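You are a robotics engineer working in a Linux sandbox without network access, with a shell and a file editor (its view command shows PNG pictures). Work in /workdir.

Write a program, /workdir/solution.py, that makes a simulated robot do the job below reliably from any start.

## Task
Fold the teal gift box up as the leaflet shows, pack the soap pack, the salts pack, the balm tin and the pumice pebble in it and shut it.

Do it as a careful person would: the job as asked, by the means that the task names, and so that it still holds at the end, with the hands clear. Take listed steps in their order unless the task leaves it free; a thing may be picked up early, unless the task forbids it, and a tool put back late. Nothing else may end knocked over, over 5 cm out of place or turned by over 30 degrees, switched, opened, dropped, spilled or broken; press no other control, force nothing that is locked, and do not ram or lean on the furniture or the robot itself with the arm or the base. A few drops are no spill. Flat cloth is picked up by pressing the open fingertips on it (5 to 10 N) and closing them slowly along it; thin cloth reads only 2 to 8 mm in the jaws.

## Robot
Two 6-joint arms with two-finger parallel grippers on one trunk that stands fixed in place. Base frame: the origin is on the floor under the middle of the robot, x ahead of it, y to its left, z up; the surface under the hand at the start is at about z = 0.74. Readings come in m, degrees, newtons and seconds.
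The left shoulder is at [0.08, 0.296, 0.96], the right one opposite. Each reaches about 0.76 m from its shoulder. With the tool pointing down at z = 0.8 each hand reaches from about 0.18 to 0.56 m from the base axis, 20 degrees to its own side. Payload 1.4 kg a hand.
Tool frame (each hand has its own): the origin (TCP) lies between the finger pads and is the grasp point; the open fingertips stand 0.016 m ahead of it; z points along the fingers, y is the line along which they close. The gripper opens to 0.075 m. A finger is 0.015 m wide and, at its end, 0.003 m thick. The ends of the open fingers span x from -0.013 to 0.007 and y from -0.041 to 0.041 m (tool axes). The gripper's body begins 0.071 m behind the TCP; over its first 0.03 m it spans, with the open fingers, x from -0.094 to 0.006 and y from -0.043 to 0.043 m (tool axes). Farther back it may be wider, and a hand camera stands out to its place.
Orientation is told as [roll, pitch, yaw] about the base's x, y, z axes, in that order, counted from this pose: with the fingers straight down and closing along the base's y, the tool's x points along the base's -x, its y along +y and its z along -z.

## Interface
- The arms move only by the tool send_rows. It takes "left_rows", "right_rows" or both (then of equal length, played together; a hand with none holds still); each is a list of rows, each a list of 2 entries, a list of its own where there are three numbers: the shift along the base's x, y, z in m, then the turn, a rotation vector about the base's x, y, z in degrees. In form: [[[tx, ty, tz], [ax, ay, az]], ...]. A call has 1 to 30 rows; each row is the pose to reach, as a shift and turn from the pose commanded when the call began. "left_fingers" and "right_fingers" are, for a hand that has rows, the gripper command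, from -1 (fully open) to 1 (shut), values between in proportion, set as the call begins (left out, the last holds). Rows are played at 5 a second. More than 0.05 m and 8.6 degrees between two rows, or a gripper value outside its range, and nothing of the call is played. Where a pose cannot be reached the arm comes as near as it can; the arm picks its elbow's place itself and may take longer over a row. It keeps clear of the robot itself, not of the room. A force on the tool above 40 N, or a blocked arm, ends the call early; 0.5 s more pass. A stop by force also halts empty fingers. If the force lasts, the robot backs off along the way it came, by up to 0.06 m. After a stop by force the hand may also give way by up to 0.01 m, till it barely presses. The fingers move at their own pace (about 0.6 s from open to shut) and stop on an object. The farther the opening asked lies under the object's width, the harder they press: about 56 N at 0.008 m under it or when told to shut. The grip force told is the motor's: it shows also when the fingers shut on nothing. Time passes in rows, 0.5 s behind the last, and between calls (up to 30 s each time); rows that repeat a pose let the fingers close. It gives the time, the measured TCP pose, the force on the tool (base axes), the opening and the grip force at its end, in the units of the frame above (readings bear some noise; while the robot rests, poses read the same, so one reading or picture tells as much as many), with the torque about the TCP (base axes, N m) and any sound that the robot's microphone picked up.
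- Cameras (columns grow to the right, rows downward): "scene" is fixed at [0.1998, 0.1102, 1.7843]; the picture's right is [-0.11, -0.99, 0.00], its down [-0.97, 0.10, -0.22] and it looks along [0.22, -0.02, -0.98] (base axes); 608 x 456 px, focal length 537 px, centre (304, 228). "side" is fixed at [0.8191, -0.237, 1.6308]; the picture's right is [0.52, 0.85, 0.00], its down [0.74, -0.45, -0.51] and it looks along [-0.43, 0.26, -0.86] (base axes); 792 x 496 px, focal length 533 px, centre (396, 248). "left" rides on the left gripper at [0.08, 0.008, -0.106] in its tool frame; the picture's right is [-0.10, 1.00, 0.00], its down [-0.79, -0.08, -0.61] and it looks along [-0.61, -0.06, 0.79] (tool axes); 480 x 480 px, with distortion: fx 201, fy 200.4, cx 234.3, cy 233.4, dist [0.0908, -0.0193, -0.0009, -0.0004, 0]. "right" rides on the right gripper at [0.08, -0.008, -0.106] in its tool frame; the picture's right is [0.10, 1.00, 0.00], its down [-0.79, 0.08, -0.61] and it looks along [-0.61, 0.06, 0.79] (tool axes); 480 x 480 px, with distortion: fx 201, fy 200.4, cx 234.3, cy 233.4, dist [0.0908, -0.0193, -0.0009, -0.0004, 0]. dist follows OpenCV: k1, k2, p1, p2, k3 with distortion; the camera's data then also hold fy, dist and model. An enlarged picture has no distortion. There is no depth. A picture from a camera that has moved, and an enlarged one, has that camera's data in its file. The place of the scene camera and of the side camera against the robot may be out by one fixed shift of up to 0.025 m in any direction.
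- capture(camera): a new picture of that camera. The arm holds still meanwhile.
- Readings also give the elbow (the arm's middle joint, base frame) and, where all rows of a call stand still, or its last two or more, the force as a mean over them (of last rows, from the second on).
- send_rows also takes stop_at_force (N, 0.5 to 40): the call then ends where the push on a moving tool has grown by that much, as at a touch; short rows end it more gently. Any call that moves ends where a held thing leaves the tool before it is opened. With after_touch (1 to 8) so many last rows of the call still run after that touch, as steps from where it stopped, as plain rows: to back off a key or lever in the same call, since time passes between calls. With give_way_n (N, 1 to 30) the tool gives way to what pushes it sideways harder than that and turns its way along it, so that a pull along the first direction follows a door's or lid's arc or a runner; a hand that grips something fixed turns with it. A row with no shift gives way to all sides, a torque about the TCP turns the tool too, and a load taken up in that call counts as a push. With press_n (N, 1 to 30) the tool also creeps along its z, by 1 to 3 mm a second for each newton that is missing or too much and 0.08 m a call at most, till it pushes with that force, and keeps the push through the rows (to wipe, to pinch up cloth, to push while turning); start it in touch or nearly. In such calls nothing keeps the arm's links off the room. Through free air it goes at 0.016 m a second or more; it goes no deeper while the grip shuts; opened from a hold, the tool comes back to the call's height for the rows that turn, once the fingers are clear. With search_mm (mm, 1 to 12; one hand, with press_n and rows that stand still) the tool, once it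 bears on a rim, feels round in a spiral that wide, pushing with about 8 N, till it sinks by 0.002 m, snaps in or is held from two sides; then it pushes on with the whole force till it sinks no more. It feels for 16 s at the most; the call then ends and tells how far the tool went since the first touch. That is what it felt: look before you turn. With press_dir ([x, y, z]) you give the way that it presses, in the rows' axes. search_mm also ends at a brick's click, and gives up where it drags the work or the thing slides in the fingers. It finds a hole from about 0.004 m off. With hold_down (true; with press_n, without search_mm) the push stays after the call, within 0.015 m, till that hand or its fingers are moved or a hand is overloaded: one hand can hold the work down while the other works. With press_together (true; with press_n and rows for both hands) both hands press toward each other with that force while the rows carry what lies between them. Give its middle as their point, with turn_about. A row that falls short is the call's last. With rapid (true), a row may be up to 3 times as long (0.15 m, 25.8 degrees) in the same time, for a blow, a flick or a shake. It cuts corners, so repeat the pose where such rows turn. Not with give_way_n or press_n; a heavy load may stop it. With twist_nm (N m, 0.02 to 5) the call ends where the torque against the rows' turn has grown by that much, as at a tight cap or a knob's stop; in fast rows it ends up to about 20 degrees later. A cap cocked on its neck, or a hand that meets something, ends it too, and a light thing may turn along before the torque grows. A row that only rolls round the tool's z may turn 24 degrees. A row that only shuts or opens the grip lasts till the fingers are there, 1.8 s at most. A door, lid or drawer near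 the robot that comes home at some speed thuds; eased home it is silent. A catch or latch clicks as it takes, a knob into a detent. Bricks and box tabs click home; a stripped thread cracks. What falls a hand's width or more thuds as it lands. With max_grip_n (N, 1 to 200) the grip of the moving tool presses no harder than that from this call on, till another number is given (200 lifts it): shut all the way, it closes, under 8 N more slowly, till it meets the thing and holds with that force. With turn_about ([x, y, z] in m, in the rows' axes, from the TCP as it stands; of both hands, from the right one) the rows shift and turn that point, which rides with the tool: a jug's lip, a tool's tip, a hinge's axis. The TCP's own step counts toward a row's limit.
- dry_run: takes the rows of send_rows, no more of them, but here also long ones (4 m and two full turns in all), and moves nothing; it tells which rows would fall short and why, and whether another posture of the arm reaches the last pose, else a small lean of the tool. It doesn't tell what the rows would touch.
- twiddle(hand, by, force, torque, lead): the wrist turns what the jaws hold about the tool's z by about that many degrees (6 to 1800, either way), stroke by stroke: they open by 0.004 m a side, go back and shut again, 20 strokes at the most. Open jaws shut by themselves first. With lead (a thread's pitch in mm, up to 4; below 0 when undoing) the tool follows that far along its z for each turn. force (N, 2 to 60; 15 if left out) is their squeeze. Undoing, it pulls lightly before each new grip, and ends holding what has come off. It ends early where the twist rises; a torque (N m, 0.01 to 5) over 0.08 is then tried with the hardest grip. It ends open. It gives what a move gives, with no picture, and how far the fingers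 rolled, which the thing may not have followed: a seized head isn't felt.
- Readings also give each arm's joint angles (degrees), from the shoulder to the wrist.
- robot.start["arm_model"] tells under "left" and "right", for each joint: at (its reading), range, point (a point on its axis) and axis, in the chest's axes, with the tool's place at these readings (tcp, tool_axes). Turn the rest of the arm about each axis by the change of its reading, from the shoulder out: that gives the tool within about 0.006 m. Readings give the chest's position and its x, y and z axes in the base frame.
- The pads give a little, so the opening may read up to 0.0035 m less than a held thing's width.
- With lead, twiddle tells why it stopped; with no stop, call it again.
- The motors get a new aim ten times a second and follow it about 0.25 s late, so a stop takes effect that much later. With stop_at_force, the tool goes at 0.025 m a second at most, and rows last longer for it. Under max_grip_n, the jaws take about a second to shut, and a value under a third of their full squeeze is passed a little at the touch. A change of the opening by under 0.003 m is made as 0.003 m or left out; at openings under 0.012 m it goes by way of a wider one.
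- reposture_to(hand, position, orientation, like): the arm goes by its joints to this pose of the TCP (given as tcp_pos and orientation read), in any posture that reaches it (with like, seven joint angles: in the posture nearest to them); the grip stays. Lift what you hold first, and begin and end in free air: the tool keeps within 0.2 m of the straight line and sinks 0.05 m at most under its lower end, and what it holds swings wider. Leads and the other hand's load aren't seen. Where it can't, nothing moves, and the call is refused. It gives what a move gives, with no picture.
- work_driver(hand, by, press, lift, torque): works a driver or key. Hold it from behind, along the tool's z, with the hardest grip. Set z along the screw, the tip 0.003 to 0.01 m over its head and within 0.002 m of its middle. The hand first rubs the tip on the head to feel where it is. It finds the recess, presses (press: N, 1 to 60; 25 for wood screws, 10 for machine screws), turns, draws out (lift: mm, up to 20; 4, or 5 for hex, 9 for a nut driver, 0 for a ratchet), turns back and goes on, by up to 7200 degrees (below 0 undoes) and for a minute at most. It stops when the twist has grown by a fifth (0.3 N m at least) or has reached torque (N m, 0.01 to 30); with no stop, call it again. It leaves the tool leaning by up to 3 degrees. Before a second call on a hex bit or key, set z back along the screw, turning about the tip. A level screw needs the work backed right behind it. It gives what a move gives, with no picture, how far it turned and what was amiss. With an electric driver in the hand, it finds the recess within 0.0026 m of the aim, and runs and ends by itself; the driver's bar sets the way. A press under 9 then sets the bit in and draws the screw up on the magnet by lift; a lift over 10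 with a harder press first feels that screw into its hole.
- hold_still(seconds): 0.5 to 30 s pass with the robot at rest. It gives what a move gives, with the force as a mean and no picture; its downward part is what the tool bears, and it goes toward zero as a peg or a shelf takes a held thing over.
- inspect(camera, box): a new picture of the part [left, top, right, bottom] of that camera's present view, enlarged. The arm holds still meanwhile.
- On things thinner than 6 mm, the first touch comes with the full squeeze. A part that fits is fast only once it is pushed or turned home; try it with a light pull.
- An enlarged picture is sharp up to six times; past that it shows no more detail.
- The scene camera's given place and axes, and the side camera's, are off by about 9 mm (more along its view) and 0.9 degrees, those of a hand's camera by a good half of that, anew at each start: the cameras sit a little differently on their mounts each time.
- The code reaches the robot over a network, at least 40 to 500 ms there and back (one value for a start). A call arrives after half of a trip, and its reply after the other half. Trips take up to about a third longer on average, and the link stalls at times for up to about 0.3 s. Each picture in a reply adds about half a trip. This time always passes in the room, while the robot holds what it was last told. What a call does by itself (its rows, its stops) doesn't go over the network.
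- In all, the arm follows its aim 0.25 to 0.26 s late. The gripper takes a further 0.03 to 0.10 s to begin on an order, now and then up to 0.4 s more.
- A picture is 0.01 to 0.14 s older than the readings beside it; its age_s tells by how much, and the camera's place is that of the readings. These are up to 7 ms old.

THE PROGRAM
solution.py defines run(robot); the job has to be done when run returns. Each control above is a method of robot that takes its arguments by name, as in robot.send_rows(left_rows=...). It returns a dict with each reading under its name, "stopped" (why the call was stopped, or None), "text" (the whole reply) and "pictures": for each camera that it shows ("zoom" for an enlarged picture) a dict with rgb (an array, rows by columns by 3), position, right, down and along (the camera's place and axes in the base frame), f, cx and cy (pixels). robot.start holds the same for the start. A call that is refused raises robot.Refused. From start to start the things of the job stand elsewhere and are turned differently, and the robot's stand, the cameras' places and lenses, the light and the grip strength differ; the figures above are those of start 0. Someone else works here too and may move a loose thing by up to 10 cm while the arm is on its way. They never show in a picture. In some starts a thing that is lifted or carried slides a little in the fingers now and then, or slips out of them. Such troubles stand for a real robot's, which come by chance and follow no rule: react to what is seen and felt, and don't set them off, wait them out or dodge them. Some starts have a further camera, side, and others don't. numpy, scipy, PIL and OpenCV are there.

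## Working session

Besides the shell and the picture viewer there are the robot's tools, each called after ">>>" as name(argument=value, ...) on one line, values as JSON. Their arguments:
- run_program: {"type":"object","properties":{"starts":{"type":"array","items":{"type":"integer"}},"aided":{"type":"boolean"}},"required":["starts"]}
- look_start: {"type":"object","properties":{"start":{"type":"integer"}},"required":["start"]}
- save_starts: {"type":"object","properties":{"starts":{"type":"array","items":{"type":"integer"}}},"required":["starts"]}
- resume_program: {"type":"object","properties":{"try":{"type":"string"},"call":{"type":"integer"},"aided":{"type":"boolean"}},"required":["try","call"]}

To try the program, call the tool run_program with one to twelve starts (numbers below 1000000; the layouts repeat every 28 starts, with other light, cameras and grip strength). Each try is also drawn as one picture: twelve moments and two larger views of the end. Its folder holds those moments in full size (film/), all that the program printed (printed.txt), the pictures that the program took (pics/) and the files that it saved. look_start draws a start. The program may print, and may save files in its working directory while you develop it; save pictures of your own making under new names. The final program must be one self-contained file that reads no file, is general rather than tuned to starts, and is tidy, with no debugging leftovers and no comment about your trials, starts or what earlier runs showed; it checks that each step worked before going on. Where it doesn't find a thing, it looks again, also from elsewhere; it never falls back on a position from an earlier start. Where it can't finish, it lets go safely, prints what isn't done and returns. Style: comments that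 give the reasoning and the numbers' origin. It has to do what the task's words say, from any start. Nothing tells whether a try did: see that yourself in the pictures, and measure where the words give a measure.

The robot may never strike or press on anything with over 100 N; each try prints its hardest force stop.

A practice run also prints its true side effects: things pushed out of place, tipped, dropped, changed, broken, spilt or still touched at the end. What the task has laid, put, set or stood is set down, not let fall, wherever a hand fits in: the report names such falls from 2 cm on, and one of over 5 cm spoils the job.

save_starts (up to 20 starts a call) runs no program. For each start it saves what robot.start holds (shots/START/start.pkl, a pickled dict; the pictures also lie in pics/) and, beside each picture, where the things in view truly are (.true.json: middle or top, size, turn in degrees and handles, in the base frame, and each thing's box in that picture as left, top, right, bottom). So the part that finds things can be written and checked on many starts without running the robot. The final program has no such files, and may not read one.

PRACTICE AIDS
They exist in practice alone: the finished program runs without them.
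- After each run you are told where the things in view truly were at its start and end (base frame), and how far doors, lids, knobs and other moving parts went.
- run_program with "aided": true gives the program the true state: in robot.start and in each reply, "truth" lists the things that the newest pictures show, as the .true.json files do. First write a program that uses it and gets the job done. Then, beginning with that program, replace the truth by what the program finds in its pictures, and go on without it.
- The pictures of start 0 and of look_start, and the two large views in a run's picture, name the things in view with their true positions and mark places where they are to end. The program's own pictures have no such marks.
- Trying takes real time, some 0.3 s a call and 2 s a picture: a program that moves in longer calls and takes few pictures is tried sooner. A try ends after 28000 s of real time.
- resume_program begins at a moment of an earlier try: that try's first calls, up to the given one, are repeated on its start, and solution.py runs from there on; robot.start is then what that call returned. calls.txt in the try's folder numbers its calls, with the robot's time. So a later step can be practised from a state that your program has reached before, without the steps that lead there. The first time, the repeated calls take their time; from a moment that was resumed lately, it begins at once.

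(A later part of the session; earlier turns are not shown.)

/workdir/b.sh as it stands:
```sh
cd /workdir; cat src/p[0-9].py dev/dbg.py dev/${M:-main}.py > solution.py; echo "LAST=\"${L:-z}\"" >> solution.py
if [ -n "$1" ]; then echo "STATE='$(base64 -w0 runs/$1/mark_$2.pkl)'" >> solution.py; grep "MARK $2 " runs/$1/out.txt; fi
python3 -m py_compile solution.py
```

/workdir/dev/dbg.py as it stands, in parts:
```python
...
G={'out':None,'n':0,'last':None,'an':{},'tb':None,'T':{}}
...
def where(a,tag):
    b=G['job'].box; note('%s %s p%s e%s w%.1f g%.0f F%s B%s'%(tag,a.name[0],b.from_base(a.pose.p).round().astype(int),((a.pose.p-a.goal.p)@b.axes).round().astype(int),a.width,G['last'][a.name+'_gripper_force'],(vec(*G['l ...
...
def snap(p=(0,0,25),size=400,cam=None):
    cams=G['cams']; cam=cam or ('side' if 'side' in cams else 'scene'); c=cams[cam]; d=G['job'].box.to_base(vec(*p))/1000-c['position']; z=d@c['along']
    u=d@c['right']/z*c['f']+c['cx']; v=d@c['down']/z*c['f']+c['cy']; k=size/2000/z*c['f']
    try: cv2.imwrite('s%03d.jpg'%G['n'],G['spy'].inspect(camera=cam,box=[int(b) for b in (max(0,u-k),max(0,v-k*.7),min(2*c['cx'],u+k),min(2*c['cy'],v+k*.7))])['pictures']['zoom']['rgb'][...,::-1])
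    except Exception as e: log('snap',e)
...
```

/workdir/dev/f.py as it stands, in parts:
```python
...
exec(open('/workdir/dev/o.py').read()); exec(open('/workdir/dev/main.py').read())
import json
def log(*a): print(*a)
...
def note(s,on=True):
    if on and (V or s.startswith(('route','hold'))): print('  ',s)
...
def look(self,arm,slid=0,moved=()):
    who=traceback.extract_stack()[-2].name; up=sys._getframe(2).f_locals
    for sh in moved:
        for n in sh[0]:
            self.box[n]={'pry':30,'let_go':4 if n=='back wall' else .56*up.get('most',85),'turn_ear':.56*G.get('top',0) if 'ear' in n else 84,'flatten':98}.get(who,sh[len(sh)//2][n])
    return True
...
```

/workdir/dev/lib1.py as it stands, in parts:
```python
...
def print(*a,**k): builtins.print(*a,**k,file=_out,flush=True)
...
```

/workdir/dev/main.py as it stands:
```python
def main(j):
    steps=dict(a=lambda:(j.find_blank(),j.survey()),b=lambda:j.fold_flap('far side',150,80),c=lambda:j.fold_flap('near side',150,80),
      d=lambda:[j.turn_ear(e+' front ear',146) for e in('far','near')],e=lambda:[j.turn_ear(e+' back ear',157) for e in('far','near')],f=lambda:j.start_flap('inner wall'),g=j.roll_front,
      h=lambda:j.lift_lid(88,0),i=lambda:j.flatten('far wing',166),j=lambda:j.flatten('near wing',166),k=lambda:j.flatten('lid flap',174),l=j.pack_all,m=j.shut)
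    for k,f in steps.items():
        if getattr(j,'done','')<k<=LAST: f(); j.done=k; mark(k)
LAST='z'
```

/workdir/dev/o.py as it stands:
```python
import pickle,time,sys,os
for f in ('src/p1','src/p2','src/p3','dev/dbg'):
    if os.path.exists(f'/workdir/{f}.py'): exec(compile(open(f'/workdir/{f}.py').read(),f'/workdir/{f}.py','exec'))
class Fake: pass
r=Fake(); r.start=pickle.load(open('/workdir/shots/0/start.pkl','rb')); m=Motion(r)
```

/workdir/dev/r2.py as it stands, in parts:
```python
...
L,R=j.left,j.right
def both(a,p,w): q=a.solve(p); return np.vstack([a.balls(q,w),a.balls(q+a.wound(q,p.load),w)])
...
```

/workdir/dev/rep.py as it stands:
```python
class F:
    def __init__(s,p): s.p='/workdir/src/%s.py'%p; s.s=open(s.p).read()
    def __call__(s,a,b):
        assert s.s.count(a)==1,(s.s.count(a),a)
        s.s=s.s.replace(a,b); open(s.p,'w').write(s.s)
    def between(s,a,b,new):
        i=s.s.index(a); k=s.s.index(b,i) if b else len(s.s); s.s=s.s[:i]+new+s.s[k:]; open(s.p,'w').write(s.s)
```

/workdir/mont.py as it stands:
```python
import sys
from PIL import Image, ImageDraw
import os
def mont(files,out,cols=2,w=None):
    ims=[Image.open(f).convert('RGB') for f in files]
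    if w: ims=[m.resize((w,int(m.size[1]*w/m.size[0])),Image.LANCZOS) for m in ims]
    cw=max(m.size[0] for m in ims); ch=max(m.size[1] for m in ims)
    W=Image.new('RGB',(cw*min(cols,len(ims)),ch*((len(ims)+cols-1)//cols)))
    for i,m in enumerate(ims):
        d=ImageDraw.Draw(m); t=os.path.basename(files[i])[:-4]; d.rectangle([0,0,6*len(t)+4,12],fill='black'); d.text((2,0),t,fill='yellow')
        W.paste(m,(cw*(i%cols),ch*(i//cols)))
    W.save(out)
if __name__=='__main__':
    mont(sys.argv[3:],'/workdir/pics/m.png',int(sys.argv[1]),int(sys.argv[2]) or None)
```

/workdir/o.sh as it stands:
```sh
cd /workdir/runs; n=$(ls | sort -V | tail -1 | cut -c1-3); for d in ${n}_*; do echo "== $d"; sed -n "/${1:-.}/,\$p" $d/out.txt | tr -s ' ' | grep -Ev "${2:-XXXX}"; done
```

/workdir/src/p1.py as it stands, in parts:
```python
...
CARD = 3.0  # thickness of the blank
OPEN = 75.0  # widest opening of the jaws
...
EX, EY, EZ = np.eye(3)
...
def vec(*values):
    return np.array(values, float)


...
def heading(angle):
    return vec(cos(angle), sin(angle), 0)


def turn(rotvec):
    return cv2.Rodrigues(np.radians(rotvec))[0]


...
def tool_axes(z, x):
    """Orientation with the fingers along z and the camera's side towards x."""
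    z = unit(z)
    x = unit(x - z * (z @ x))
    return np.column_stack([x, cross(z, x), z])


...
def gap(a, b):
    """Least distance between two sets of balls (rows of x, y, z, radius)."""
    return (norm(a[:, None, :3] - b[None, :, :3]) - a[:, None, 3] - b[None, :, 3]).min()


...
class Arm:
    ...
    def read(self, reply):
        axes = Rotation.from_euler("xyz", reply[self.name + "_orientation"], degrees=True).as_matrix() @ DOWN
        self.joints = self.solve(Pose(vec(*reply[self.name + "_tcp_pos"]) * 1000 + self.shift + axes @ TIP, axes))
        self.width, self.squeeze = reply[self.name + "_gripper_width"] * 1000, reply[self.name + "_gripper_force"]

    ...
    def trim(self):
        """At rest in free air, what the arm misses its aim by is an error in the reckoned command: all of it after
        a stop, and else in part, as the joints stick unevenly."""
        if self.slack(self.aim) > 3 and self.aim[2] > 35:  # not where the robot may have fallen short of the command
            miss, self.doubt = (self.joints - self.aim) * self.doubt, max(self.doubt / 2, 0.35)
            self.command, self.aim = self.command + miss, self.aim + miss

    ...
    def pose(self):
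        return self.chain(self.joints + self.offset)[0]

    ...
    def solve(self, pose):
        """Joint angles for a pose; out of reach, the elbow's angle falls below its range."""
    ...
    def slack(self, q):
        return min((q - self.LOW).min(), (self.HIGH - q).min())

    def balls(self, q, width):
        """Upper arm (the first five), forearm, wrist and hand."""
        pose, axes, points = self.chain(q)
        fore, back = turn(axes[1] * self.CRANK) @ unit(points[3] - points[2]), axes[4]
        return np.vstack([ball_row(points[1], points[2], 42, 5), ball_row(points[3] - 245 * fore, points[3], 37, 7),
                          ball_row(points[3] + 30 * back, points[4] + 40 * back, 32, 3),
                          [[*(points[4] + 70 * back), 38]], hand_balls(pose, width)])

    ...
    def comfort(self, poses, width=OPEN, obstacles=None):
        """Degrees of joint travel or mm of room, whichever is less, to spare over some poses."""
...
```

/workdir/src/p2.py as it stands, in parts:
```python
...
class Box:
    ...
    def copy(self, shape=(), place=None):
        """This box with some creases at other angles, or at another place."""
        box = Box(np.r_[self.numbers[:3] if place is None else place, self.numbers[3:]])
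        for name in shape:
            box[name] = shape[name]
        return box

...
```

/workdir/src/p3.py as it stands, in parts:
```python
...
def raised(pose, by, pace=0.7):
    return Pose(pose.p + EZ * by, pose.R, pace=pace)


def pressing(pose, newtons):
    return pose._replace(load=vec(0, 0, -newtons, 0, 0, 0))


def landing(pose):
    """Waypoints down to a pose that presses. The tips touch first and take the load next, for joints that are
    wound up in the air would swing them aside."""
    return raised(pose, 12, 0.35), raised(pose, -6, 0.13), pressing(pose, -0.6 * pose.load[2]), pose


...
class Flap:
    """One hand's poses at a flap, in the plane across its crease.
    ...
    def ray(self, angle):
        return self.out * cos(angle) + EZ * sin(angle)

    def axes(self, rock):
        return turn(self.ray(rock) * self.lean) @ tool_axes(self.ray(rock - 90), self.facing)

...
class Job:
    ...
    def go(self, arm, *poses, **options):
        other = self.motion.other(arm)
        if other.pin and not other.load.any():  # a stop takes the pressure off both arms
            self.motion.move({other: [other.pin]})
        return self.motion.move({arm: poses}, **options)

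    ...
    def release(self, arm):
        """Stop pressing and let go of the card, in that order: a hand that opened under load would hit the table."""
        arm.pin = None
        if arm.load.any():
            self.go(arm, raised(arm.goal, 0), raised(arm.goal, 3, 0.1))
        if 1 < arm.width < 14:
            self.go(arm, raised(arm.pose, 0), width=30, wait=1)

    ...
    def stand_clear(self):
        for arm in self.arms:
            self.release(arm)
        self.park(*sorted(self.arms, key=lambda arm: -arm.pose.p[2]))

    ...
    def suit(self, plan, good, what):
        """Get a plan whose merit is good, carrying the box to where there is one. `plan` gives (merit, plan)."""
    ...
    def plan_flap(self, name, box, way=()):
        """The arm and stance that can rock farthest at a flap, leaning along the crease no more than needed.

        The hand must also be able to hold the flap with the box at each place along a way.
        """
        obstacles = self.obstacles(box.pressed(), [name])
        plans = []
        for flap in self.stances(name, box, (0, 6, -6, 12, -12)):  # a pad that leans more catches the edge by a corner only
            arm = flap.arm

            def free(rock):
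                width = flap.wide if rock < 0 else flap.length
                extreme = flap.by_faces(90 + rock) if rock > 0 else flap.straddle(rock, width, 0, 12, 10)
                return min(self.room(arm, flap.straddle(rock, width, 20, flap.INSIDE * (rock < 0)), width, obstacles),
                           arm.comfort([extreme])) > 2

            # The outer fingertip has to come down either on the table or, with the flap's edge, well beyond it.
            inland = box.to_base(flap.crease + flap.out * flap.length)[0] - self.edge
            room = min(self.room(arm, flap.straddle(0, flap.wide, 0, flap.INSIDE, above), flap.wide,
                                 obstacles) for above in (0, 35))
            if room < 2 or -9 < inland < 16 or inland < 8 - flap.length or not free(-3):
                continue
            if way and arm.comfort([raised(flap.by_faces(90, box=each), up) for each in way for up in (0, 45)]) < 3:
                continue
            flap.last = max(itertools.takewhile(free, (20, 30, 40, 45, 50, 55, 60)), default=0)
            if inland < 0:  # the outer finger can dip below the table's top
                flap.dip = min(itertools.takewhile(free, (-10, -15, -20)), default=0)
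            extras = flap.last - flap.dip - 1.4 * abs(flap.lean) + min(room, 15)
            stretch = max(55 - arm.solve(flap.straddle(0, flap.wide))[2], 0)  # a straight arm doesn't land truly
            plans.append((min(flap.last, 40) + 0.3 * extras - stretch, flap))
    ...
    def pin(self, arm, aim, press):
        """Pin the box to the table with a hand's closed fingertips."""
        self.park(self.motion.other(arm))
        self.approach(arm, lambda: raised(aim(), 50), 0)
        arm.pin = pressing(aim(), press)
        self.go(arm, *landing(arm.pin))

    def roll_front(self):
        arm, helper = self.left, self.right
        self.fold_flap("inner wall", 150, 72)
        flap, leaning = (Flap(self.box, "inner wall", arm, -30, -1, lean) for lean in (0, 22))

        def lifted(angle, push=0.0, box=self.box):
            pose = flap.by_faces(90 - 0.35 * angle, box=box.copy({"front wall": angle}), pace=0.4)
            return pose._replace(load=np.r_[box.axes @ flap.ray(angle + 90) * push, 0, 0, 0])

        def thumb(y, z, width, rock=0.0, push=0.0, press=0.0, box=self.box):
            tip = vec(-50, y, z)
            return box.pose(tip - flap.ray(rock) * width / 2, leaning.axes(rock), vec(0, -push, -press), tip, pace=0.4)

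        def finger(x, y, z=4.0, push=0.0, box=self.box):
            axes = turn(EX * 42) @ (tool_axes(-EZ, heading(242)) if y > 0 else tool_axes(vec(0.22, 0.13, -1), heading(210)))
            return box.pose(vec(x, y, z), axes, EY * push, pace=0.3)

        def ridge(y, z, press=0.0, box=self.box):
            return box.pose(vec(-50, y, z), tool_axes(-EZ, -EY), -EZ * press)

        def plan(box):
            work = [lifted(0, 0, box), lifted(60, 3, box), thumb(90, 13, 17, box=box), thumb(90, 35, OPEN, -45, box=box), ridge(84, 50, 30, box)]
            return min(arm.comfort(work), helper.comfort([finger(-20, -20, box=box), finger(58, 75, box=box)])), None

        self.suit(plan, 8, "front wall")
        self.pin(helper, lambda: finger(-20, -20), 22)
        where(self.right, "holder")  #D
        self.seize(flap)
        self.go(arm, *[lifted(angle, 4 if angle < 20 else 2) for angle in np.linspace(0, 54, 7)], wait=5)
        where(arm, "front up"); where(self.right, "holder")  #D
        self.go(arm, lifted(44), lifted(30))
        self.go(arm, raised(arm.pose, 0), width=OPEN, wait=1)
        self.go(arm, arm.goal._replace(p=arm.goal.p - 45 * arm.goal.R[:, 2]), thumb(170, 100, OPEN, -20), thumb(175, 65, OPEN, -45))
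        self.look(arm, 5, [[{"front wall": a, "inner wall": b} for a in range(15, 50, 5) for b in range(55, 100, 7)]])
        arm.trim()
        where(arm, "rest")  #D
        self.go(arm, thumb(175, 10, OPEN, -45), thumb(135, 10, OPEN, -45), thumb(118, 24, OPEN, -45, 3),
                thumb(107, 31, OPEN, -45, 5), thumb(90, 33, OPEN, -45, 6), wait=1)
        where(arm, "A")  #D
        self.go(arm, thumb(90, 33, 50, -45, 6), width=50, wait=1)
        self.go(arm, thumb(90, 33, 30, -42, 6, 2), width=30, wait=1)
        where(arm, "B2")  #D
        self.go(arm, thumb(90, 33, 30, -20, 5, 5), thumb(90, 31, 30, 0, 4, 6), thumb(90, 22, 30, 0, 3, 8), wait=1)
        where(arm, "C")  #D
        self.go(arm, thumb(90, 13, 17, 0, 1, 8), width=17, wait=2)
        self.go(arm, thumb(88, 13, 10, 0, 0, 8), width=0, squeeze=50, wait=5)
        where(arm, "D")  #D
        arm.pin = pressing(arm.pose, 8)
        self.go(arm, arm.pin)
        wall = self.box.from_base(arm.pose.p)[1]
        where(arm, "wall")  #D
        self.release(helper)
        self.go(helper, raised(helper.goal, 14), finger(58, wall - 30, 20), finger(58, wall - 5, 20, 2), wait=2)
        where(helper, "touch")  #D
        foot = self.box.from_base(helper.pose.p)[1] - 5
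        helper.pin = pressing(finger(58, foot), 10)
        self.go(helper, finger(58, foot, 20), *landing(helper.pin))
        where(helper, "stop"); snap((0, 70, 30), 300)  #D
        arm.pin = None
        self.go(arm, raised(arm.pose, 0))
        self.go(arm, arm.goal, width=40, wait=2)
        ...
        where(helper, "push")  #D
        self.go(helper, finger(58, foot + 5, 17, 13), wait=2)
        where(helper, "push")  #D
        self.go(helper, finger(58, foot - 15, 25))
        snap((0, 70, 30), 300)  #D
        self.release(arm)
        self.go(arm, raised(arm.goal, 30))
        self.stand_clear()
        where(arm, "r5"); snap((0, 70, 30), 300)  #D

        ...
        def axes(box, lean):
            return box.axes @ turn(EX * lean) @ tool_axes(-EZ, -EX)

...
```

```bash
cd /workdir && ./o.sh " D l" holder
```

```text
== 065_start0
300 D l p[-49 80 19] e[ 1 -3 6] w8.4 g50 F[-1 -3 12] B[ 3 -9 2] wt56/0 ns88/86
301 wall l p[-49 79 20] e[ 0 -1 1] w8.4 g50 F[ 7 -4 0] B[ 3 -9 2] 
303 touch r p[59 78 27] e[1 4 7] w0.0 g39 F[-11 -12 1] B[ 1 -6 1] wt59/0 iw121/70
304 stop r p[57 70 6] e[-1 -3 2] w0.0 g40 F[0 0 7] B[ 1 -6 1] 
307 open l p[-49 82 28] e[2 0 8] w40.3 g0 F[ 5 0 -3] B[ 0 -6 1] wt48/0
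309 over l p[-49 77 76] e[1 0 4] w0.0 g41 F[1 1 3] B[ 0 -6 1] wt46/0
312 press l p[-51 78 52] e[-1 2 1] w0.0 g40 F[-3 2 23] B[ 0 -6 1] wt62/0 iw104/70
313 back r p[62 46 21] e[ 4 -3 -3] w0.0 g39 F[10 10 -2] B[ 0 -6 1] wt67/0 iw86/70
314 push r p[62 75 22] e[ 4 -3 5] w0.0 g40 F[-12 -15 3] B[ 1 -5 1] wt74/0 iw98/70
315 press 26 l p[-55 78 48] e[-5 2 -2] w0.0 g40 F[ 1 1 27] B[ 1 -5 1] 
316 press 30 l p[-56 78 47] e[-6 3 -3] w0.0 g41 F[ 2 1 29] B[ 1 -5 1] 
317 press 34 l p[-56 79 46] e[-6 3 -4] w0.0 g41 F[ 2 0 32] B[ 1 -5 1] 
318 press 38 l p[-56 79 46] e[-6 3 -4] w0.0 g41 F[ 4 1 36] B[ 1 -5 2] 
319 push r p[61 78 24] e[3 1 7] w0.0 g39 F[ -4 -12 2] B[ 1 -5 2] 
320 push r p[ 60 113 47] e[ 2 36 30] w0.0 g39 F[ -7 -14 3] B[18 13 13] 
327 r5 l p[-172 377 207] e[3 3 7] w0.0 g41 F[2 2 3] B[20 3 14] fw52/34 wt39/0 iw79/70 lf51/52 fs?/88 ffe87/87 fbe?/93 nfe85/90 nbe?/92
MARK g 328 T802
```

```bash
cd /workdir; python3 - <<'E'
exec(open('/workdir/dev/rep.py').read())
rep=F('p3')
rep.between('''        self.go(helper, finger(58, foot - 24, 17), finger(58, foot + 5, 17, 3), wait=2)''','''        snap((0, 70, 30), 300)  #D
        self.release(arm)''','''        self.go(helper, finger(30, foot - 24, 14), finger(30, foot - 2, 12, 1.5), wait=2)
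        where(helper, "push")  #D
        arm.pin = ridge(wall - 3, 52, 10)
        self.go(arm, arm.pin)
        self.go(helper, finger(30, foot + 5, 12, 4), wait=2)
        where(helper, "push")  #D
        for press in (15, 20, 25, 30, 36):
            self.go(arm, ridge(wall - 3, 50, press), wait=2)
            where(arm, "press %d" % press)  #D
        self.go(helper, finger(30, foot - 15, 25))
''')
E
python3 dev/f.py 0; sed -i 's/round(G\[.an.\].get(n,0)\/3)/round(G["an"].get(n,0)\/(1 if n in("wall top","inner wall") else 3))/' dev/dbg.py; L=g ./b.sh 054_start0 f
```

```text
0 ok 202 [406.  50.  -6.] T633  inner wall(406, 85, -6) lid(406, 50, -6)
MARK f 250 T622
```

>>> resume_program(try="054_start0", call=250, aided=true)

```text
start 0: the program ran to its end; ended at 799 s after 77 calls; force stops 0; side effects: none; picture: runs/066_start0/film.png
truly, at the start (base frame, m): teal gift box middle [0.386, 0.062, 0.741], turned -159.0 degrees; soap pack middle [0.326, 0.433, 0.751], turned -120.0 degrees; teal gift box inside top [0.387, 0.061, 0.743], turned -159.0 degrees; salts pack middle [0.531, -0.302, 0.751], turned -141.0 degrees; balm tin middle [0.316, -0.292, 0.75], turned 1.0 degrees; pumice pebble middle [0.446, 0.416, 0.751], turned 67.0 degrees; teal gift box inner wall middle [0.325, 0.221, 0.741], turned to 0.0 degrees (shut 90.0, open 0.0); teal gift box right back ear middle [0.311, -0.091, 0.741], turned to 0.0 degrees (shut 90.0, open 0.0); teal gift box wall top middle [0.335, 0.196, 0.741], turned to -0.0 degrees (shut 90.0, open 0.0); teal gift box front wall middle [0.344, 0.17, 0.741], turned to -0.0 degrees (shut 90.0, open 0.0); teal gift box right lid wing middle [0.361, -0.194, 0.741], turned to 0.0 degrees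 (shut 90.0, open 0.0); teal gift box back wall middle [0.428, -0.046, 0.741], turned to -0.0 degrees (shut 90.0, open 0.0); teal gift box right side middle [0.269, 0.017, 0.741], turned to 0.0 degrees (shut 90.0, open 0.0); teal gift box left front ear middle [0.461, 0.217, 0.741], turned to -0.0 degrees (shut 90.0, open 0.0); teal gift box right front ear middle [0.227, 0.126, 0.741], turned to -0.0 degrees (shut 90.0, open 0.0); teal gift box lid middle [0.468, -0.149, 0.741], turned to 0.0 degrees (shut 90.0, open 0.0)
truly, at the end (base frame, m): teal gift box middle [0.418, 0.087, 0.742], turned 179.0 degrees; soap pack middle [0.326, 0.433, 0.751], turned -120.0 degrees; teal gift box inside top [0.418, 0.085, 0.743], turned 179.0 degrees; salts pack middle [0.53, -0.307, 0.751], turned -146.0 degrees; balm tin middle [0.316, -0.293, 0.75], turned 1.0 degrees; pumice pebble middle [0.446, 0.416, 0.751], turned 67.0 degrees; teal gift box lid flap middle [0.413, -0.238, 0.757], turned to 50.8 degrees (shut 90.0, open 0.0); teal gift box wall top middle [0.42, 0.208, 0.783], turned to 38.2 degrees (shut 90.0, open 0.0); teal gift box right front ear middle [0.346, 0.179, 0.767], turned to 85.0 degrees (shut 90.0, open 0.0); teal gift box inner wall middle [0.42, 0.184, 0.79], turned to 79.6 degrees (shut 90.0, open 0.0); teal gift box front wall middle [0.42, 0.193, 0.761], turned to 52.7 degrees (shut 90.0, open 0.0); teal gift box right lid wing middle [0.299, -0.14, 0.742], turned to 0.2 degrees (shut 90.0, open 0.0); teal gift box left front ear middle [0.493, 0.176, 0.766], turned to 86.7 degrees (shut 90.0, open 0.0); teal gift box lid middle [0.414, -0.139, 0.741], turned to 0.0 degrees (shut 90.0, open 0.0); teal gift box right side middle [0.315, 0.089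, 0.766], turned to 86.9 degrees (shut 90.0, open 0.0)
truly, parts that move: teal gift box inner wall turns from 90 (shut) to 0 (open) degrees: 0 at the start, 0 to 142.6 on the way, 79.6 at the end; teal gift box right back ear turns from 90 (shut) to 0 (open) degrees: 0 at the start, 0 to 92.3 on the way, 91.9 at the end; teal gift box wall top turns from 90 (shut) to 0 (open) degrees: -0 at the start, -0 to 73.8 on the way, 38.2 at the end; teal gift box front wall turns from 90 (shut) to 0 (open) degrees: -0 at the start, -0.9 to 90.6 on the way, 52.7 at the end; teal gift box right lid wing turns from 90 (shut) to 0 (open) degrees: 0 at the start, 0 to 0.2 on the way, 0.2 at the end; teal gift box back wall turns from 90 (shut) to 0 (open) degrees: -0 at the start, -0.5 to 1.4 on the way, -0 at the end; teal gift box right side turns from 90 (shut) to 0 (open) degrees: 0 at the start, 0 to 87.9 on the way, 86.9 at the end; teal gift box left front ear turns from 90 (shut) to 0 (open) degrees: -0 at the start, -0 to 90.5 on the way, 86.7 at the end
```

```bash
cd /workdir && ./o.sh " over l" holder
```

```text
== 066_start0
307 over l p[-49 77 75] e[ 1 -1 3] w0.0 g41 F[0 0 3] B[ 0 -4 1] wt46/0
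310 press l p[-53 78 52] e[-3 1 1] w0.0 g41 F[ 0 1 22] B[ 0 -4 1] wt56/0 iw110/70
311 back r p[61 46 20] e[ 3 -4 -4] w0.0 g39 F[10 10 -2] B[ 0 -4 1] wt59/0 iw86/70
312 push r p[28 60 8] e[ -2 -11 -4] w0.0 g38 F[-10 -14 4] B[ 0 -4 1] wt60/0 iw94/70
314 push r p[29 72 9] e[-1 -7 -3] w0.0 g39 F[ -9 -14 1] B[8 2 6] fw88/35 wt54/0 iw100/70
315 press 15 l p[-51 81 54] e[-1 3 4] w0.0 g41 F[ 0 1 19] B[8 2 6] fw88/35
316 press 20 l p[-53 81 52] e[-3 3 2] w0.0 g41 F[ 0 0 24] B[8 2 6] 
317 press 25 l p[-54 82 51] e[-4 4 1] w0.0 g41 F[ 1 1 27] B[8 2 6] 
318 press 30 l p[-56 82 48] e[-6 4 -2] w0.0 g41 F[ 2 1 28] B[8 2 6] fw88/35 wt55/0
319 press 36 l p[-56 82 47] e[-6 5 -3] w0.0 g41 F[ 3 -1 34] B[8 2 6] wt57/0 iw98/70
326 r5 l p[-187 376 207] e[2 2 7] w0.0 g41 F[4 2 2] B[8 2 6] fw53/35 wt38/0 iw80/70 lf51/52 fs?/88 ffe87/87 fbe?/93 nfe85/91 nbe?/92
MARK g 327 T798
```

```bash
cd /workdir && cat > dev/r3.py <<'E'
exec(open('/workdir/dev/r2.py').read().split('for rock,ll')[0])
for rock in map(int,sys.argv[1:]):
 for B in(0,1):
  def ev(x,show=0):
    xl,ll,xr,yaw,lean,bx,by,bw=x; j.box.numbers[:3]=bx,by,bw
    flap=Flap(box,'inner wall',j.left,0,-1,ll); pl=box.pose(vec(xl,86,20),flap.axes(0))
    p=pressing(box.pose(vec(xr,84,53),turn(EX*rock)@turn(EY*-lean)@tool_axes(-EZ,heading(yaw))),30)
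    q=R.solve(p); g=gap(both(R,p,0),L.balls(L.solve(pl),10))-18; c=min(R.slack(q),q[2]-35); cl=L.comfort([pl],10)
    if show: print(rock,B,x.round(),'gap %.0f R %.0f L %.0f'%(g,c,cl))
    return -min(g,c,cl,8)+.15*abs(lean)+.05*ll+.03*abs(bx-406)+.01*abs(by-50)+.05*abs(bw+6)+.04*abs((yaw%180)-90)
  ev(de(ev,[(0,65) if B else(-60,0),(-12,40),(-85,0) if B else(0,85),(0,360),(-30,30),(385,440),(0,85),(-20,7)],maxiter=40,popsize=12,seed=1,polish=False).x,1)
E
(python3 dev/r3.py 0 20 &  python3 dev/r3.py 10 30; wait)
```

```text
0 0 [-53.  38.  57. 110.   2. 386.   1.  -4.] gap 5 R 2 L 3
0 1 [ 58.  -2. -83. 304.  18. 405.   9.   7.] gap 9 R 47 L 27
20 0 [-59.  16.  81. 106.   0. 401.   7.   0.] gap 11 R 8 L 33
20 1 [ 59. -10. -81. 326.   0. 388.  48.   2.] gap 9 R 33 L 19
10 0 [-59.  28.  70. 124.  -4. 389.   1. -18.] gap 10 R 9 L 39
10 1 [ 64.  -6. -76. 322.   5. 407.  36.   7.] gap 8 R 31 L 21
30 0 [-59.  27.  64. 270.   1. 404.  34.  -7.] gap 13 R 8 L 31
30 1 [ 59. -10. -84. 287.   1. 406.  57.   5.] gap 8 R 55 L 15
```

```bash
cd /workdir; cp -r src bak/src_066; python3 - <<'E'
exec(open('/workdir/dev/rep.py').read())
rep=F('p3')
rep('''(Flap(self.box, "inner wall", arm, -30, -1, lean) for lean in (0, 22))''','''(Flap(self.box, "inner wall", arm, -10, -1, lean) for lean in (0, -7))''')
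rep("tip = vec(-50, y, z)","tip = vec(60, y, z)")
rep.between('''        def finger(x, y, z=4.0''','''        where(self.right, "holder")  #D
        self.seize''','''        def finger(box=self.box):
            return box.pose(vec(10, -20, CARD), turn(EX * 42) @ tool_axes(vec(0.22, 0.13, -1), heading(210)))

        def plan(box):
            work = [lifted(0, 0, box), lifted(60, 3, box), thumb(90, 35, OPEN, -45, box=box), thumb(93, 18, 10, box=box)]
            others = arm.balls(arm.solve(work[-1]), 10)
            room, axes = max(((min(helper.comfort([box.pose(vec(-78, 84, 53), axes, -EZ * 30)], 0, others), 12) - rock / 9, axes)
                              for rock, lean, yaw in itertools.product((8, 14, 20), (0, 8, 16), (300, 320, 340))
                              for axes in [turn(EX * rock) @ turn(-EY * lean) @ tool_axes(-EZ, heading(yaw))]), key=lambda plan: plan[0])
            return min(arm.comfort(work), helper.comfort([finger(box)]), room), axes

        axes = self.suit(plan, 4, "front wall")
        note("axes %s %s %.0f" % (axes[:, 2] * 100, axes[:, 0], plan(self.box)[0]))  #D

        def ridge(y, z, press=0.0):
            return self.box.pose(vec(-78, y, z), axes, -EZ * press)

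        self.pin(helper, finger, 22)
''')
rep.between('''        self.go(helper, raised(helper.goal, 14), finger(58''','''        where(arm, "r5")''','''        self.go(helper, raised(helper.goal, 60), ridge(-20, 85), ridge(70, 80), ridge(84, 72)._replace(pace=0.15), wait=1)
        for name, angle in (("front wall", 90), ("wall top", 57), ("inner wall", 123), ("far front ear", 90), ("near front ear", 90)):
            self.box[name] = angle
        self.look(helper, 8)
        helper.trim()
        where(helper, "over"); snap((0, 70, 30), 300)  #D
        self.go(helper, *landing(ridge(85, 54, 10)))
        self.go(arm, arm.pin, width=0, squeeze=9, wait=2)
        where(arm, "light")  #D
        for press in (15, 20, 25, 30, 34, 37):
            self.go(helper, ridge(84, 51, press), wait=3)
            where(helper, "press %d %.1f %.1f" % (press, G["an"].get("far side", 0), G["an"].get("near side", 0)))  #D
        self.go(arm, pressing(arm.pin, 13), wait=3)
        where(arm, "slide")  #D
        snap((0, 70, 30), 300)  #D
        self.release(helper)
        self.go(helper, ridge(84, 80), ridge(-20, 90))
        self.stand_clear()
''')
rep("arm.pin = pressing(arm.pose, 8)","arm.pin = pressing(arm.pose, 6)")
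E
sed -i 's/^import json$/import json; G["an"]={}/' dev/f.py; python3 dev/f.py 0 5 -v | grep -E "axes|!!| ok|GIVE|route|rror"; L=g ./b.sh 054_start0 f
```

```text
   axes [  0.   13.9 -99. ] [ 0.9 -0.3 -0. ] 11
   !! ['rf:27', 'roll_front:646'] slack -8 clear 68
   !! ['rf:27', 'roll_front:650'] slack -4 clear 67
   !! ['rf:27', 'roll_front:666'] slack 15 clear -42
   !! ['rf:27', 'roll_front:672'] slack 15 clear -44
   !! ['rf:27', 'roll_front:673'] slack 17 clear -44
   !! ['rf:27', 'roll_front:678'] slack 17 clear -43
   !! ['rf:27', 'roll_front:681', 'release:163'] slack 19 clear -43
   !! ['rf:27', 'roll_front:682'] slack 12 clear -48
0 ok 202 [406.  50.  -6.] T621  inner wall(406, 85, -6) lid(406, 50, -6)
   axes [  0.   13.9 -99. ] [ 0.8 -0.6 -0.1] 8
   !! ['rf:27', 'roll_front:646'] slack -15 clear 68
   !! ['rf:27', 'roll_front:650'] slack -13 clear 66
   !! ['rf:27', 'roll_front:666'] slack 20 clear -68
   !! ['rf:27', 'roll_front:672'] slack 21 clear -67
   !! ['rf:27', 'roll_front:673'] slack 12 clear -66
   !! ['rf:27', 'roll_front:676'] slack 24 clear -27
   !! ['rf:27', 'roll_front:676'] slack 24 clear -7
   !! ['rf:27', 'roll_front:678'] slack 12 clear -67
   !! ['rf:27', 'roll_front:681', 'release:163'] slack 23 clear -59
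   !! ['rf:27', 'roll_front:682'] slack 18 clear -66
   !! ['rf:27', 'roll_front:683', 'stand_clear:175', 'release:163'] slack 12 clear -8
   !! ['rf:27', 'roll_front:683', 'stand_clear:175', 'release:165'] slack 12 clear -5
   !! ['rf:27', 'roll_front:683', 'stand_clear:176', 'park:171', 'travel:155'] slack 14 clear -5
5 ok 257 [406.  50.  -6.] T668  far side(406, 50, 0) near side(392, 50, -13) lid(406, 50, -6)
MARK f 250 T622
```

```bash
cd /workdir && python3 - <<'E'
exec(open('/workdir/dev/rep.py').read())
rep=F('p3')
rep("helper.comfort([box.pose(vec(-78, 84, 53), axes, -EZ * 30)], 0, others)","helper.comfort([box.pose(vec(-78, 84, 53), axes, -EZ * press) for press in (0, 30)], 0, others)")
rep("thumb(90, 35, OPEN, -45, box=box), thumb(93, 18, 10, box=box)]","thumb(175, 60, OPEN, -45, box=box), thumb(93, 18, 10, box=box)]")
rep("thumb(170, 100, OPEN, -20), thumb(175, 65, OPEN, -45))","self.box.pose(vec(0, 135, 105), flap.axes(-20)), thumb(175, 60, OPEN, -45))")
E
python3 dev/f.py 0 5 -v | grep -E "axes|!!| ok|GIVE|route|rror"
```

```text
   axes [  0.   34.2 -94. ] [ 0.9 -0.3 -0.1] 8
0 ok 202 [406.  50.  -6.] T646  inner wall(406, 85, -6) front wall(420, 120, 7) far wing(406, 85, -6) lid(406, 50, -6)
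   axes [  0.   34.2 -94. ] [ 0.9 -0.3 -0.1] 8
5 ok 257 [406.  50.  -6.] T677  far side(406, 50, 0) near side(392, 50, -13) front wall(420, 120, 7) far wing(406, 50, -6)
```

```bash
cd /workdir && python3 - <<'E'
exec(open('/workdir/dev/rep.py').read())
rep=F('p3')
rep('''flap, leaning = (Flap(self.box, "inner wall", arm, -10, -1, lean) for lean in (0, -7))''','''flap = Flap(self.box, "inner wall", arm, -10, -1, 0)''')
rep("leaning.axes(rock)","turn(flap.ray(rock) * (10 + rock / 2)) @ flap.axes(rock)")
rep.s=rep.s.replace("vec(-78,","vec(-82,"); rep("tip = vec(60, y, z)","tip = vec(58, y, z)")
E
python3 dev/f.py 0 5 -v | grep -E "axes|!!| ok|GIVE|route|rror"; cat > dev/r4.py <<'E'
exec(open('/workdir/dev/r2.py').read().split('for rock,ll')[0])
class X(Exception): pass
def suit(s,plan,good,what):
    for w in(-13,-6,0,7):
        print(w,[[round(plan(box.copy(place=(x,y,w)))[0]) for y in(15,50,85,120)] for x in(392,406,420,434)])
    raise X
Job.suit=suit; Job.fold_flap=lambda *a:0
try: j.roll_front()
except X: pass
E
python3 dev/r4.py
```

```text
   axes [  0.   34.2 -94. ] [ 0.8 -0.6 -0.2] 8
   !! ['rf:27', 'roll_front:682'] slack 28 clear -6
0 ok 202 [406.  50.  -6.] T647  inner wall(406, 85, -6) front wall(406, 120, 7) far wing(406, 85, -6) lid(406, 50, -6)
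   axes [  0.   34.2 -94. ] [ 0.8 -0.6 -0.2] 8
   !! ['rf:27', 'roll_front:682'] slack 28 clear -6
5 ok 257 [406.  50.  -6.] T677  far side(406, 50, 0) near side(392, 50, -13) front wall(406, 120, 7) far wing(406, 50, -6)
-13 [[-44, -53, -2, -3], [-46, -3, -3, -3], [-39, -3, -3, -3], [-33, -3, -3, -3]]
-6 [[-25, -19, -3, -3], [-21, -35, -3, -3], [-24, -37, -3, -3], [-16, -38, -2, -3]]
0 [[-13, -7, -3, -2], [-13, -7, -3, -3], [-11, -11, -3, -3], [-19, -21, -3, -3]]
7 [[-6, 0, 1, 1], [-9, 0, 6, 8], [-15, -3, 4, 7], [-22, -7, 0, -3]]
```

```bash
cd /workdir && python3 - <<'E'
exec(open('/workdir/dev/rep.py').read())
rep=F('p3')
rep('''flap = Flap(self.box, "inner wall", arm, -10, -1, 0)''','''flap, leaning = (Flap(self.box, "inner wall", arm, -30, -1, lean) for lean in (0, 27))''')
rep("turn(flap.ray(rock) * (10 + rock / 2)) @ flap.axes(rock)","leaning.axes(rock)")
rep("tip = vec(58, y, z)","tip = vec(-55, y, z)"); rep("vec(10, -20, CARD)","vec(-20, -20, CARD)")
rep.between('''            room, axes = max(((min(helper''','''        self.pin(helper, finger, 22)''','''            plans = []
            for x, rock, lean, yaw in itertools.product((55, 70, 85), (16, 23, 30), (0, 8), (105, 250, 270, 290)):
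                axes = turn(EX * rock) @ turn(-EY * lean) @ tool_axes(-EZ, heading(yaw))
                room = helper.comfort([box.pose(vec(x, 86, z), axes, -EZ * press) for z, press in ((75, 0), (53, 0), (53, 30))], 0, others)
                stretch = helper.solve(box.pose(vec(x, 86, 53), axes))[2] - 33
                plans.append((min(room, stretch, 10) - rock / 9, (x, axes)))
            room, best = max(plans, key=lambda plan: plan[0])
            return min(arm.comfort(work), helper.comfort([finger(box)]), room), best

        x, axes = self.suit(plan, 2, "front wall")
        note("axes %s %s %s %.0f" % (x, axes[:, 2] * 100, axes[:, 0], plan(self.box)[0]))  #D

        def ridge(y, z, press=0.0):
            return self.box.pose(vec(x, y, z), axes, vec(0, 0.4 * axes[1, 2], -1) * press)

''')
E
python3 dev/f.py 0 5 -v | grep -E "axes|!!| ok|GIVE|route|rror"; sed -i 's/for w in(-13,-6,0,7)/for w in(-20,-13,-6,0)/; s/in(15,50,85,120)/in(-20,15,50,85)/; s/in(392,406,420,434)/in(378,392,406,420,434)/' dev/r4.py; python3 dev/r4.py
```

```text
   axes 70 [ 13.9  49.5 -85.8] [-0.3 -0.8 -0.5] 3
0 ok 202 [406.  50.  -6.] T648  inner wall(406, 85, -6) front wall(378, 85, -13) lid(406, 85, -6) lid(406, 50, -6)
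   axes 70 [ 13.9  49.5 -85.8] [-0.3 -0.8 -0.5] 7
5 ok 257 [406.  50.  -6.] T664  far side(406, 50, 0) near side(392, 50, -13) lid(406, 50, -6)
-20 [[7, 7, 7, 7], [6, 7, 7, 2], [3, 7, 7, -8], [0, 7, 3, -17], [-6, 7, -4, -17]]
-13 [[2, 7, 7, 3], [0, 7, 7, -2], [-3, 7, 7, -12], [-7, 5, 1, -14], [-14, 2, -8, -13]]
-6 [[-2, 6, 7, 1], [-5, 5, 7, -4], [-8, 2, 2, -9], [-15, 0, -1, -9], [-18, -4, -4, -9]]
0 [[-6, -2, -2, -2], [-9, 1, 4, -4], [-13, -1, 0, -4], [-21, -4, 0, -4], [-21, -8, 0, -5]]
```

```bash
cd /workdir && L=g ./b.sh 054_start0 f
```

```text
MARK f 250 T622
```

>>> resume_program(try="054_start0", call=250, aided=true)

```text
start 0: the program ran to its end; ended at 822 s after 93 calls; force stops 0; side effects: gift box front is still touched; gift box inner is still touched; picture: runs/067_start0/film.png
truly, at the start (base frame, m): teal gift box middle [0.386, 0.062, 0.741], turned -159.0 degrees; soap pack middle [0.326, 0.433, 0.751], turned -120.0 degrees; teal gift box inside top [0.387, 0.061, 0.743], turned -159.0 degrees; salts pack middle [0.531, -0.302, 0.751], turned -141.0 degrees; balm tin middle [0.316, -0.292, 0.75], turned 1.0 degrees; pumice pebble middle [0.446, 0.416, 0.751], turned 67.0 degrees; teal gift box inner wall middle [0.325, 0.221, 0.741], turned to 0.0 degrees (shut 90.0, open 0.0); teal gift box right back ear middle [0.311, -0.091, 0.741], turned to 0.0 degrees (shut 90.0, open 0.0); teal gift box wall top middle [0.335, 0.196, 0.741], turned to -0.0 degrees (shut 90.0, open 0.0); teal gift box front wall middle [0.344, 0.17, 0.741], turned to -0.0 degrees (shut 90.0, open 0.0); teal gift box right lid wing middle [0.361, -0.194, 0.741], turned to 0.0 degrees (shut 90.0, open 0.0); teal gift box back wall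 middle [0.428, -0.046, 0.741], turned to -0.0 degrees (shut 90.0, open 0.0); teal gift box right side middle [0.269, 0.017, 0.741], turned to 0.0 degrees (shut 90.0, open 0.0); teal gift box left front ear middle [0.461, 0.217, 0.741], turned to -0.0 degrees (shut 90.0, open 0.0); teal gift box right front ear middle [0.227, 0.126, 0.741], turned to -0.0 degrees (shut 90.0, open 0.0); teal gift box lid middle [0.468, -0.149, 0.741], turned to 0.0 degrees (shut 90.0, open 0.0)
truly, at the end (base frame, m): teal gift box middle [0.35, 0.452, 0.884], turned -142.0 degrees; soap pack middle [0.326, 0.433, 0.751], turned -120.0 degrees; teal gift box inside top [0.351, 0.45, 0.885], turned -142.0 degrees; salts pack middle [0.53, -0.307, 0.751], turned -146.0 degrees; balm tin middle [0.315, -0.296, 0.75], turned 0.0 degrees; pumice pebble middle [0.446, 0.416, 0.751], turned 67.0 degrees; teal gift box right front ear middle [0.26, 0.472, 0.958], turned to 89.4 degrees (shut 90.0, open 0.0); teal gift box front wall middle [0.314, 0.519, 0.943], turned to 87.7 degrees (shut 90.0, open 0.0); teal gift box inner wall middle [0.326, 0.504, 0.944], turned to 104.9 degrees (shut 90.0, open 0.0); teal gift box wall top middle [0.326, 0.512, 0.966], turned to 45.6 degrees (shut 90.0, open 0.0); teal gift box right side middle [0.28, 0.386, 0.928], turned to 88.0 degrees (shut 90.0, open 0.0); teal gift box left front ear middle [0.373, 0.559, 0.926], turned to 89.4 degrees (shut 90.0, open 0.0); teal gift box right back ear middle [0.344, 0.334, 0.888], turned to 91.7 degrees (shut 90.0, open 0.0); teal gift box left side middle [0.438, 0.508, 0.884], turned to 89.1 degrees (shut 90.0, open 0.0); teal gift box back wall middle [0.406, 0.362, 0.838], turned to 0.5 degrees (shut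 90.0, open 0.0); teal gift box left back ear middle [0.46, 0.424, 0.855], turned to 93.2 degrees (shut 90.0, open 0.0)
truly, parts that move: teal gift box inner wall turns from 90 (shut) to 0 (open) degrees: 0 at the start, 0 to 123.7 on the way, 104.9 at the end; teal gift box right back ear turns from 90 (shut) to 0 (open) degrees: 0 at the start, 0 to 92.3 on the way, 91.7 at the end; teal gift box wall top turns from 90 (shut) to 0 (open) degrees: -0 at the start, -0 to 60.7 on the way, 45.6 at the end; teal gift box front wall turns from 90 (shut) to 0 (open) degrees: -0 at the start, -0.9 to 90.6 on the way, 87.7 at the end; teal gift box right lid wing turns from 90 (shut) to 0 (open) degrees: 0 at the start, 0 to 0.2 on the way, 0.2 at the end; teal gift box back wall turns from 90 (shut) to 0 (open) degrees: -0 at the start, -1.1 to 1.5 on the way, 0.5 at the end; teal gift box right side turns from 90 (shut) to 0 (open) degrees: 0 at the start, 0 to 88 on the way, 88 at the end; teal gift box left front ear turns from 90 (shut) to 0 (open) degrees: -0 at the start, -0 to 121.2 on the way, 89.4 at the end
```

```bash
cd /workdir && ./o.sh "axes" holder
```

```text
== 067_start0
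298 axes 70 [ 13.9 49.5 -85.8] [-0. -0.9 -0.5] 4 
302 flap inner wall left c[-30. 146.5] f[-1. -0.] lean 0 0..40 
307 up w14 g0 t-1 I(-4 5) fw3/0 wt6/0 iw67/77
308 grasp w2 g56 t-1 I(-5 16) fw15/0 iw68/77
309 front up l p[-33 109 55] e[-3 -2 -9] w1.9 g56 F[-11 8 -2] B[ 4 -3 0] fw68/0 wt5/0 iw51/77 nfe86/90
314 rest l p[-55 151 87] e[0 1 1] w74.6 g0 F[ 6 3 -2] B[ 4 -3 0] fw33/35 iw58/62 fs89/91
315 A l p[-60 62 62] e[-5 -2 2] w74.9 g2 F[ 4 9 -4] B[ 3 -4 0] fw91/35 iw63/62 ffe92/88 nfe91/90
317 B2 l p[-60 73 46] e[-5 -6 3] w30.0 g2 F[-5 1 4] B[ 2 -8 2] wt8/0 iw91/62 ffe90/88
318 C l p[-58 67 25] e[-3 -8 3] w31.0 g7 F[-2 5 17] B[ 2 -8 2] wt21/0 iw119/62
320 D l p[-55 81 8] e[ 0 -2 -5] w8.6 g52 F[ 0 -3 6] B[ 2 -8 2] wt57/0 iw122/62 ns88/85
321 wall l p[-55 81 8] e[0 0 0] w8.6 g51 F[-3 -2 12] B[ 2 -8 1] 
325 over r p[77 86 79] e[ 0 -2 2] w0.0 g39 F[ -9 -14 -2] B[ 4 -3 0] fw90/90 wt59/57 iw120/123 fs89/92 ffe90/90 ns88/88 nbe92/92
328 light l p[-52 87 8] e[1 0 0] w8.9 g12 F[ 0 -2 10] B[ 4 -2 0] wt60/57
329 press 15 89.1 87.9 r p[39 57 6] e[-31 -27 -45] w0.0 g39 F[1 0 4] B[ 4 -2 0] 
330 press 20 89.1 88.0 r p[37 57 -1] e[-33 -27 -52] w0.0 g39 F[2 1 6] B[ 4 -2 0] iw119/123
331 press 25 89.1 88.0 r p[36 56 -3] e[-34 -28 -54] w0.0 g39 F[-3 -8 13] B[ 4 -2 0] 
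332 press 30 89.1 88.0 r p[35 55 -4] e[-35 -29 -55] w0.0 g39 F[ 7 4 17] B[ 4 -2 0] 
333 press 34 89.1 88.0 r p[34 53 -7] e[-36 -31 -58] w0.0 g39 F[ 5 1 21] B[ 4 -2 0] 
334 press 37 89.1 88.0 r p[33 53 -8] e[-37 -31 -59] w0.0 g39 F[ 1 -3 24] B[ 4 -2 0] 
335 slide l p[-54 87 6] e[-1 0 -2] w9.1 g12 F[ 0 -1 15] B[ 4 -2 0] 
342 r5 l p[-219 396 200] e[0 1 0] w30.2 g2 F[4 1 2] B[-55 403 50] fw88/90 wt46/57 iw105/123
MARK g 343 T822
```

```bash
cd /workdir && ls runs/067_start0/*3[23]?.jpg; awk '$2>321 && $2<331' runs/067_start0/track.txt | awk '{printf "%s %s %s L%.0f | cmd %s %s %s %s %s| err %s %s %s %s %s\n",$1,$2,$3,$4,$11,$12,$13,$14,$15,$17,$18,$19,$20,$21}'; python3 mont.py 1 1100 runs/067_start0/v325.jpg runs/067_start0/s32[56].jpg
```

```text
runs/067_start0/s325.jpg
runs/067_start0/s335.jpg
runs/067_start0/v325.jpg
release 322 -1 L0 | cmd 0.42 -1.7 0.06 1.0 0.85| err 0.08 -0.22 -0.15 2.18 -0.15
roll_front 323 -1 L0 | cmd 0.42 1.3 -0.9 1.0 -0.85| err -0.12 -1.01 1.25 -0.12 -0.03
roll_front 327 -1 L12 | cmd 0.91 2.68 1.24 4.12 1.53| err 0.59 1.06 0.7 3.33 0.95
roll_front 328 1 L6 | cmd 0.42 2.33 1.64 1.56 -1.1| err 0.22 0.06 -0.04 -0.12 -0.24
roll_front 329 -1 L19 | cmd 1.02 4.26 3.9 3.68 1.87| err 0.62 2.58 2.67 3.92 1.14
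roll_front 330 -1 L25 | cmd 1.26 6.24 4.96 5.24 2.21| err 0.43 3.23 2.9 3.25 1.94
```

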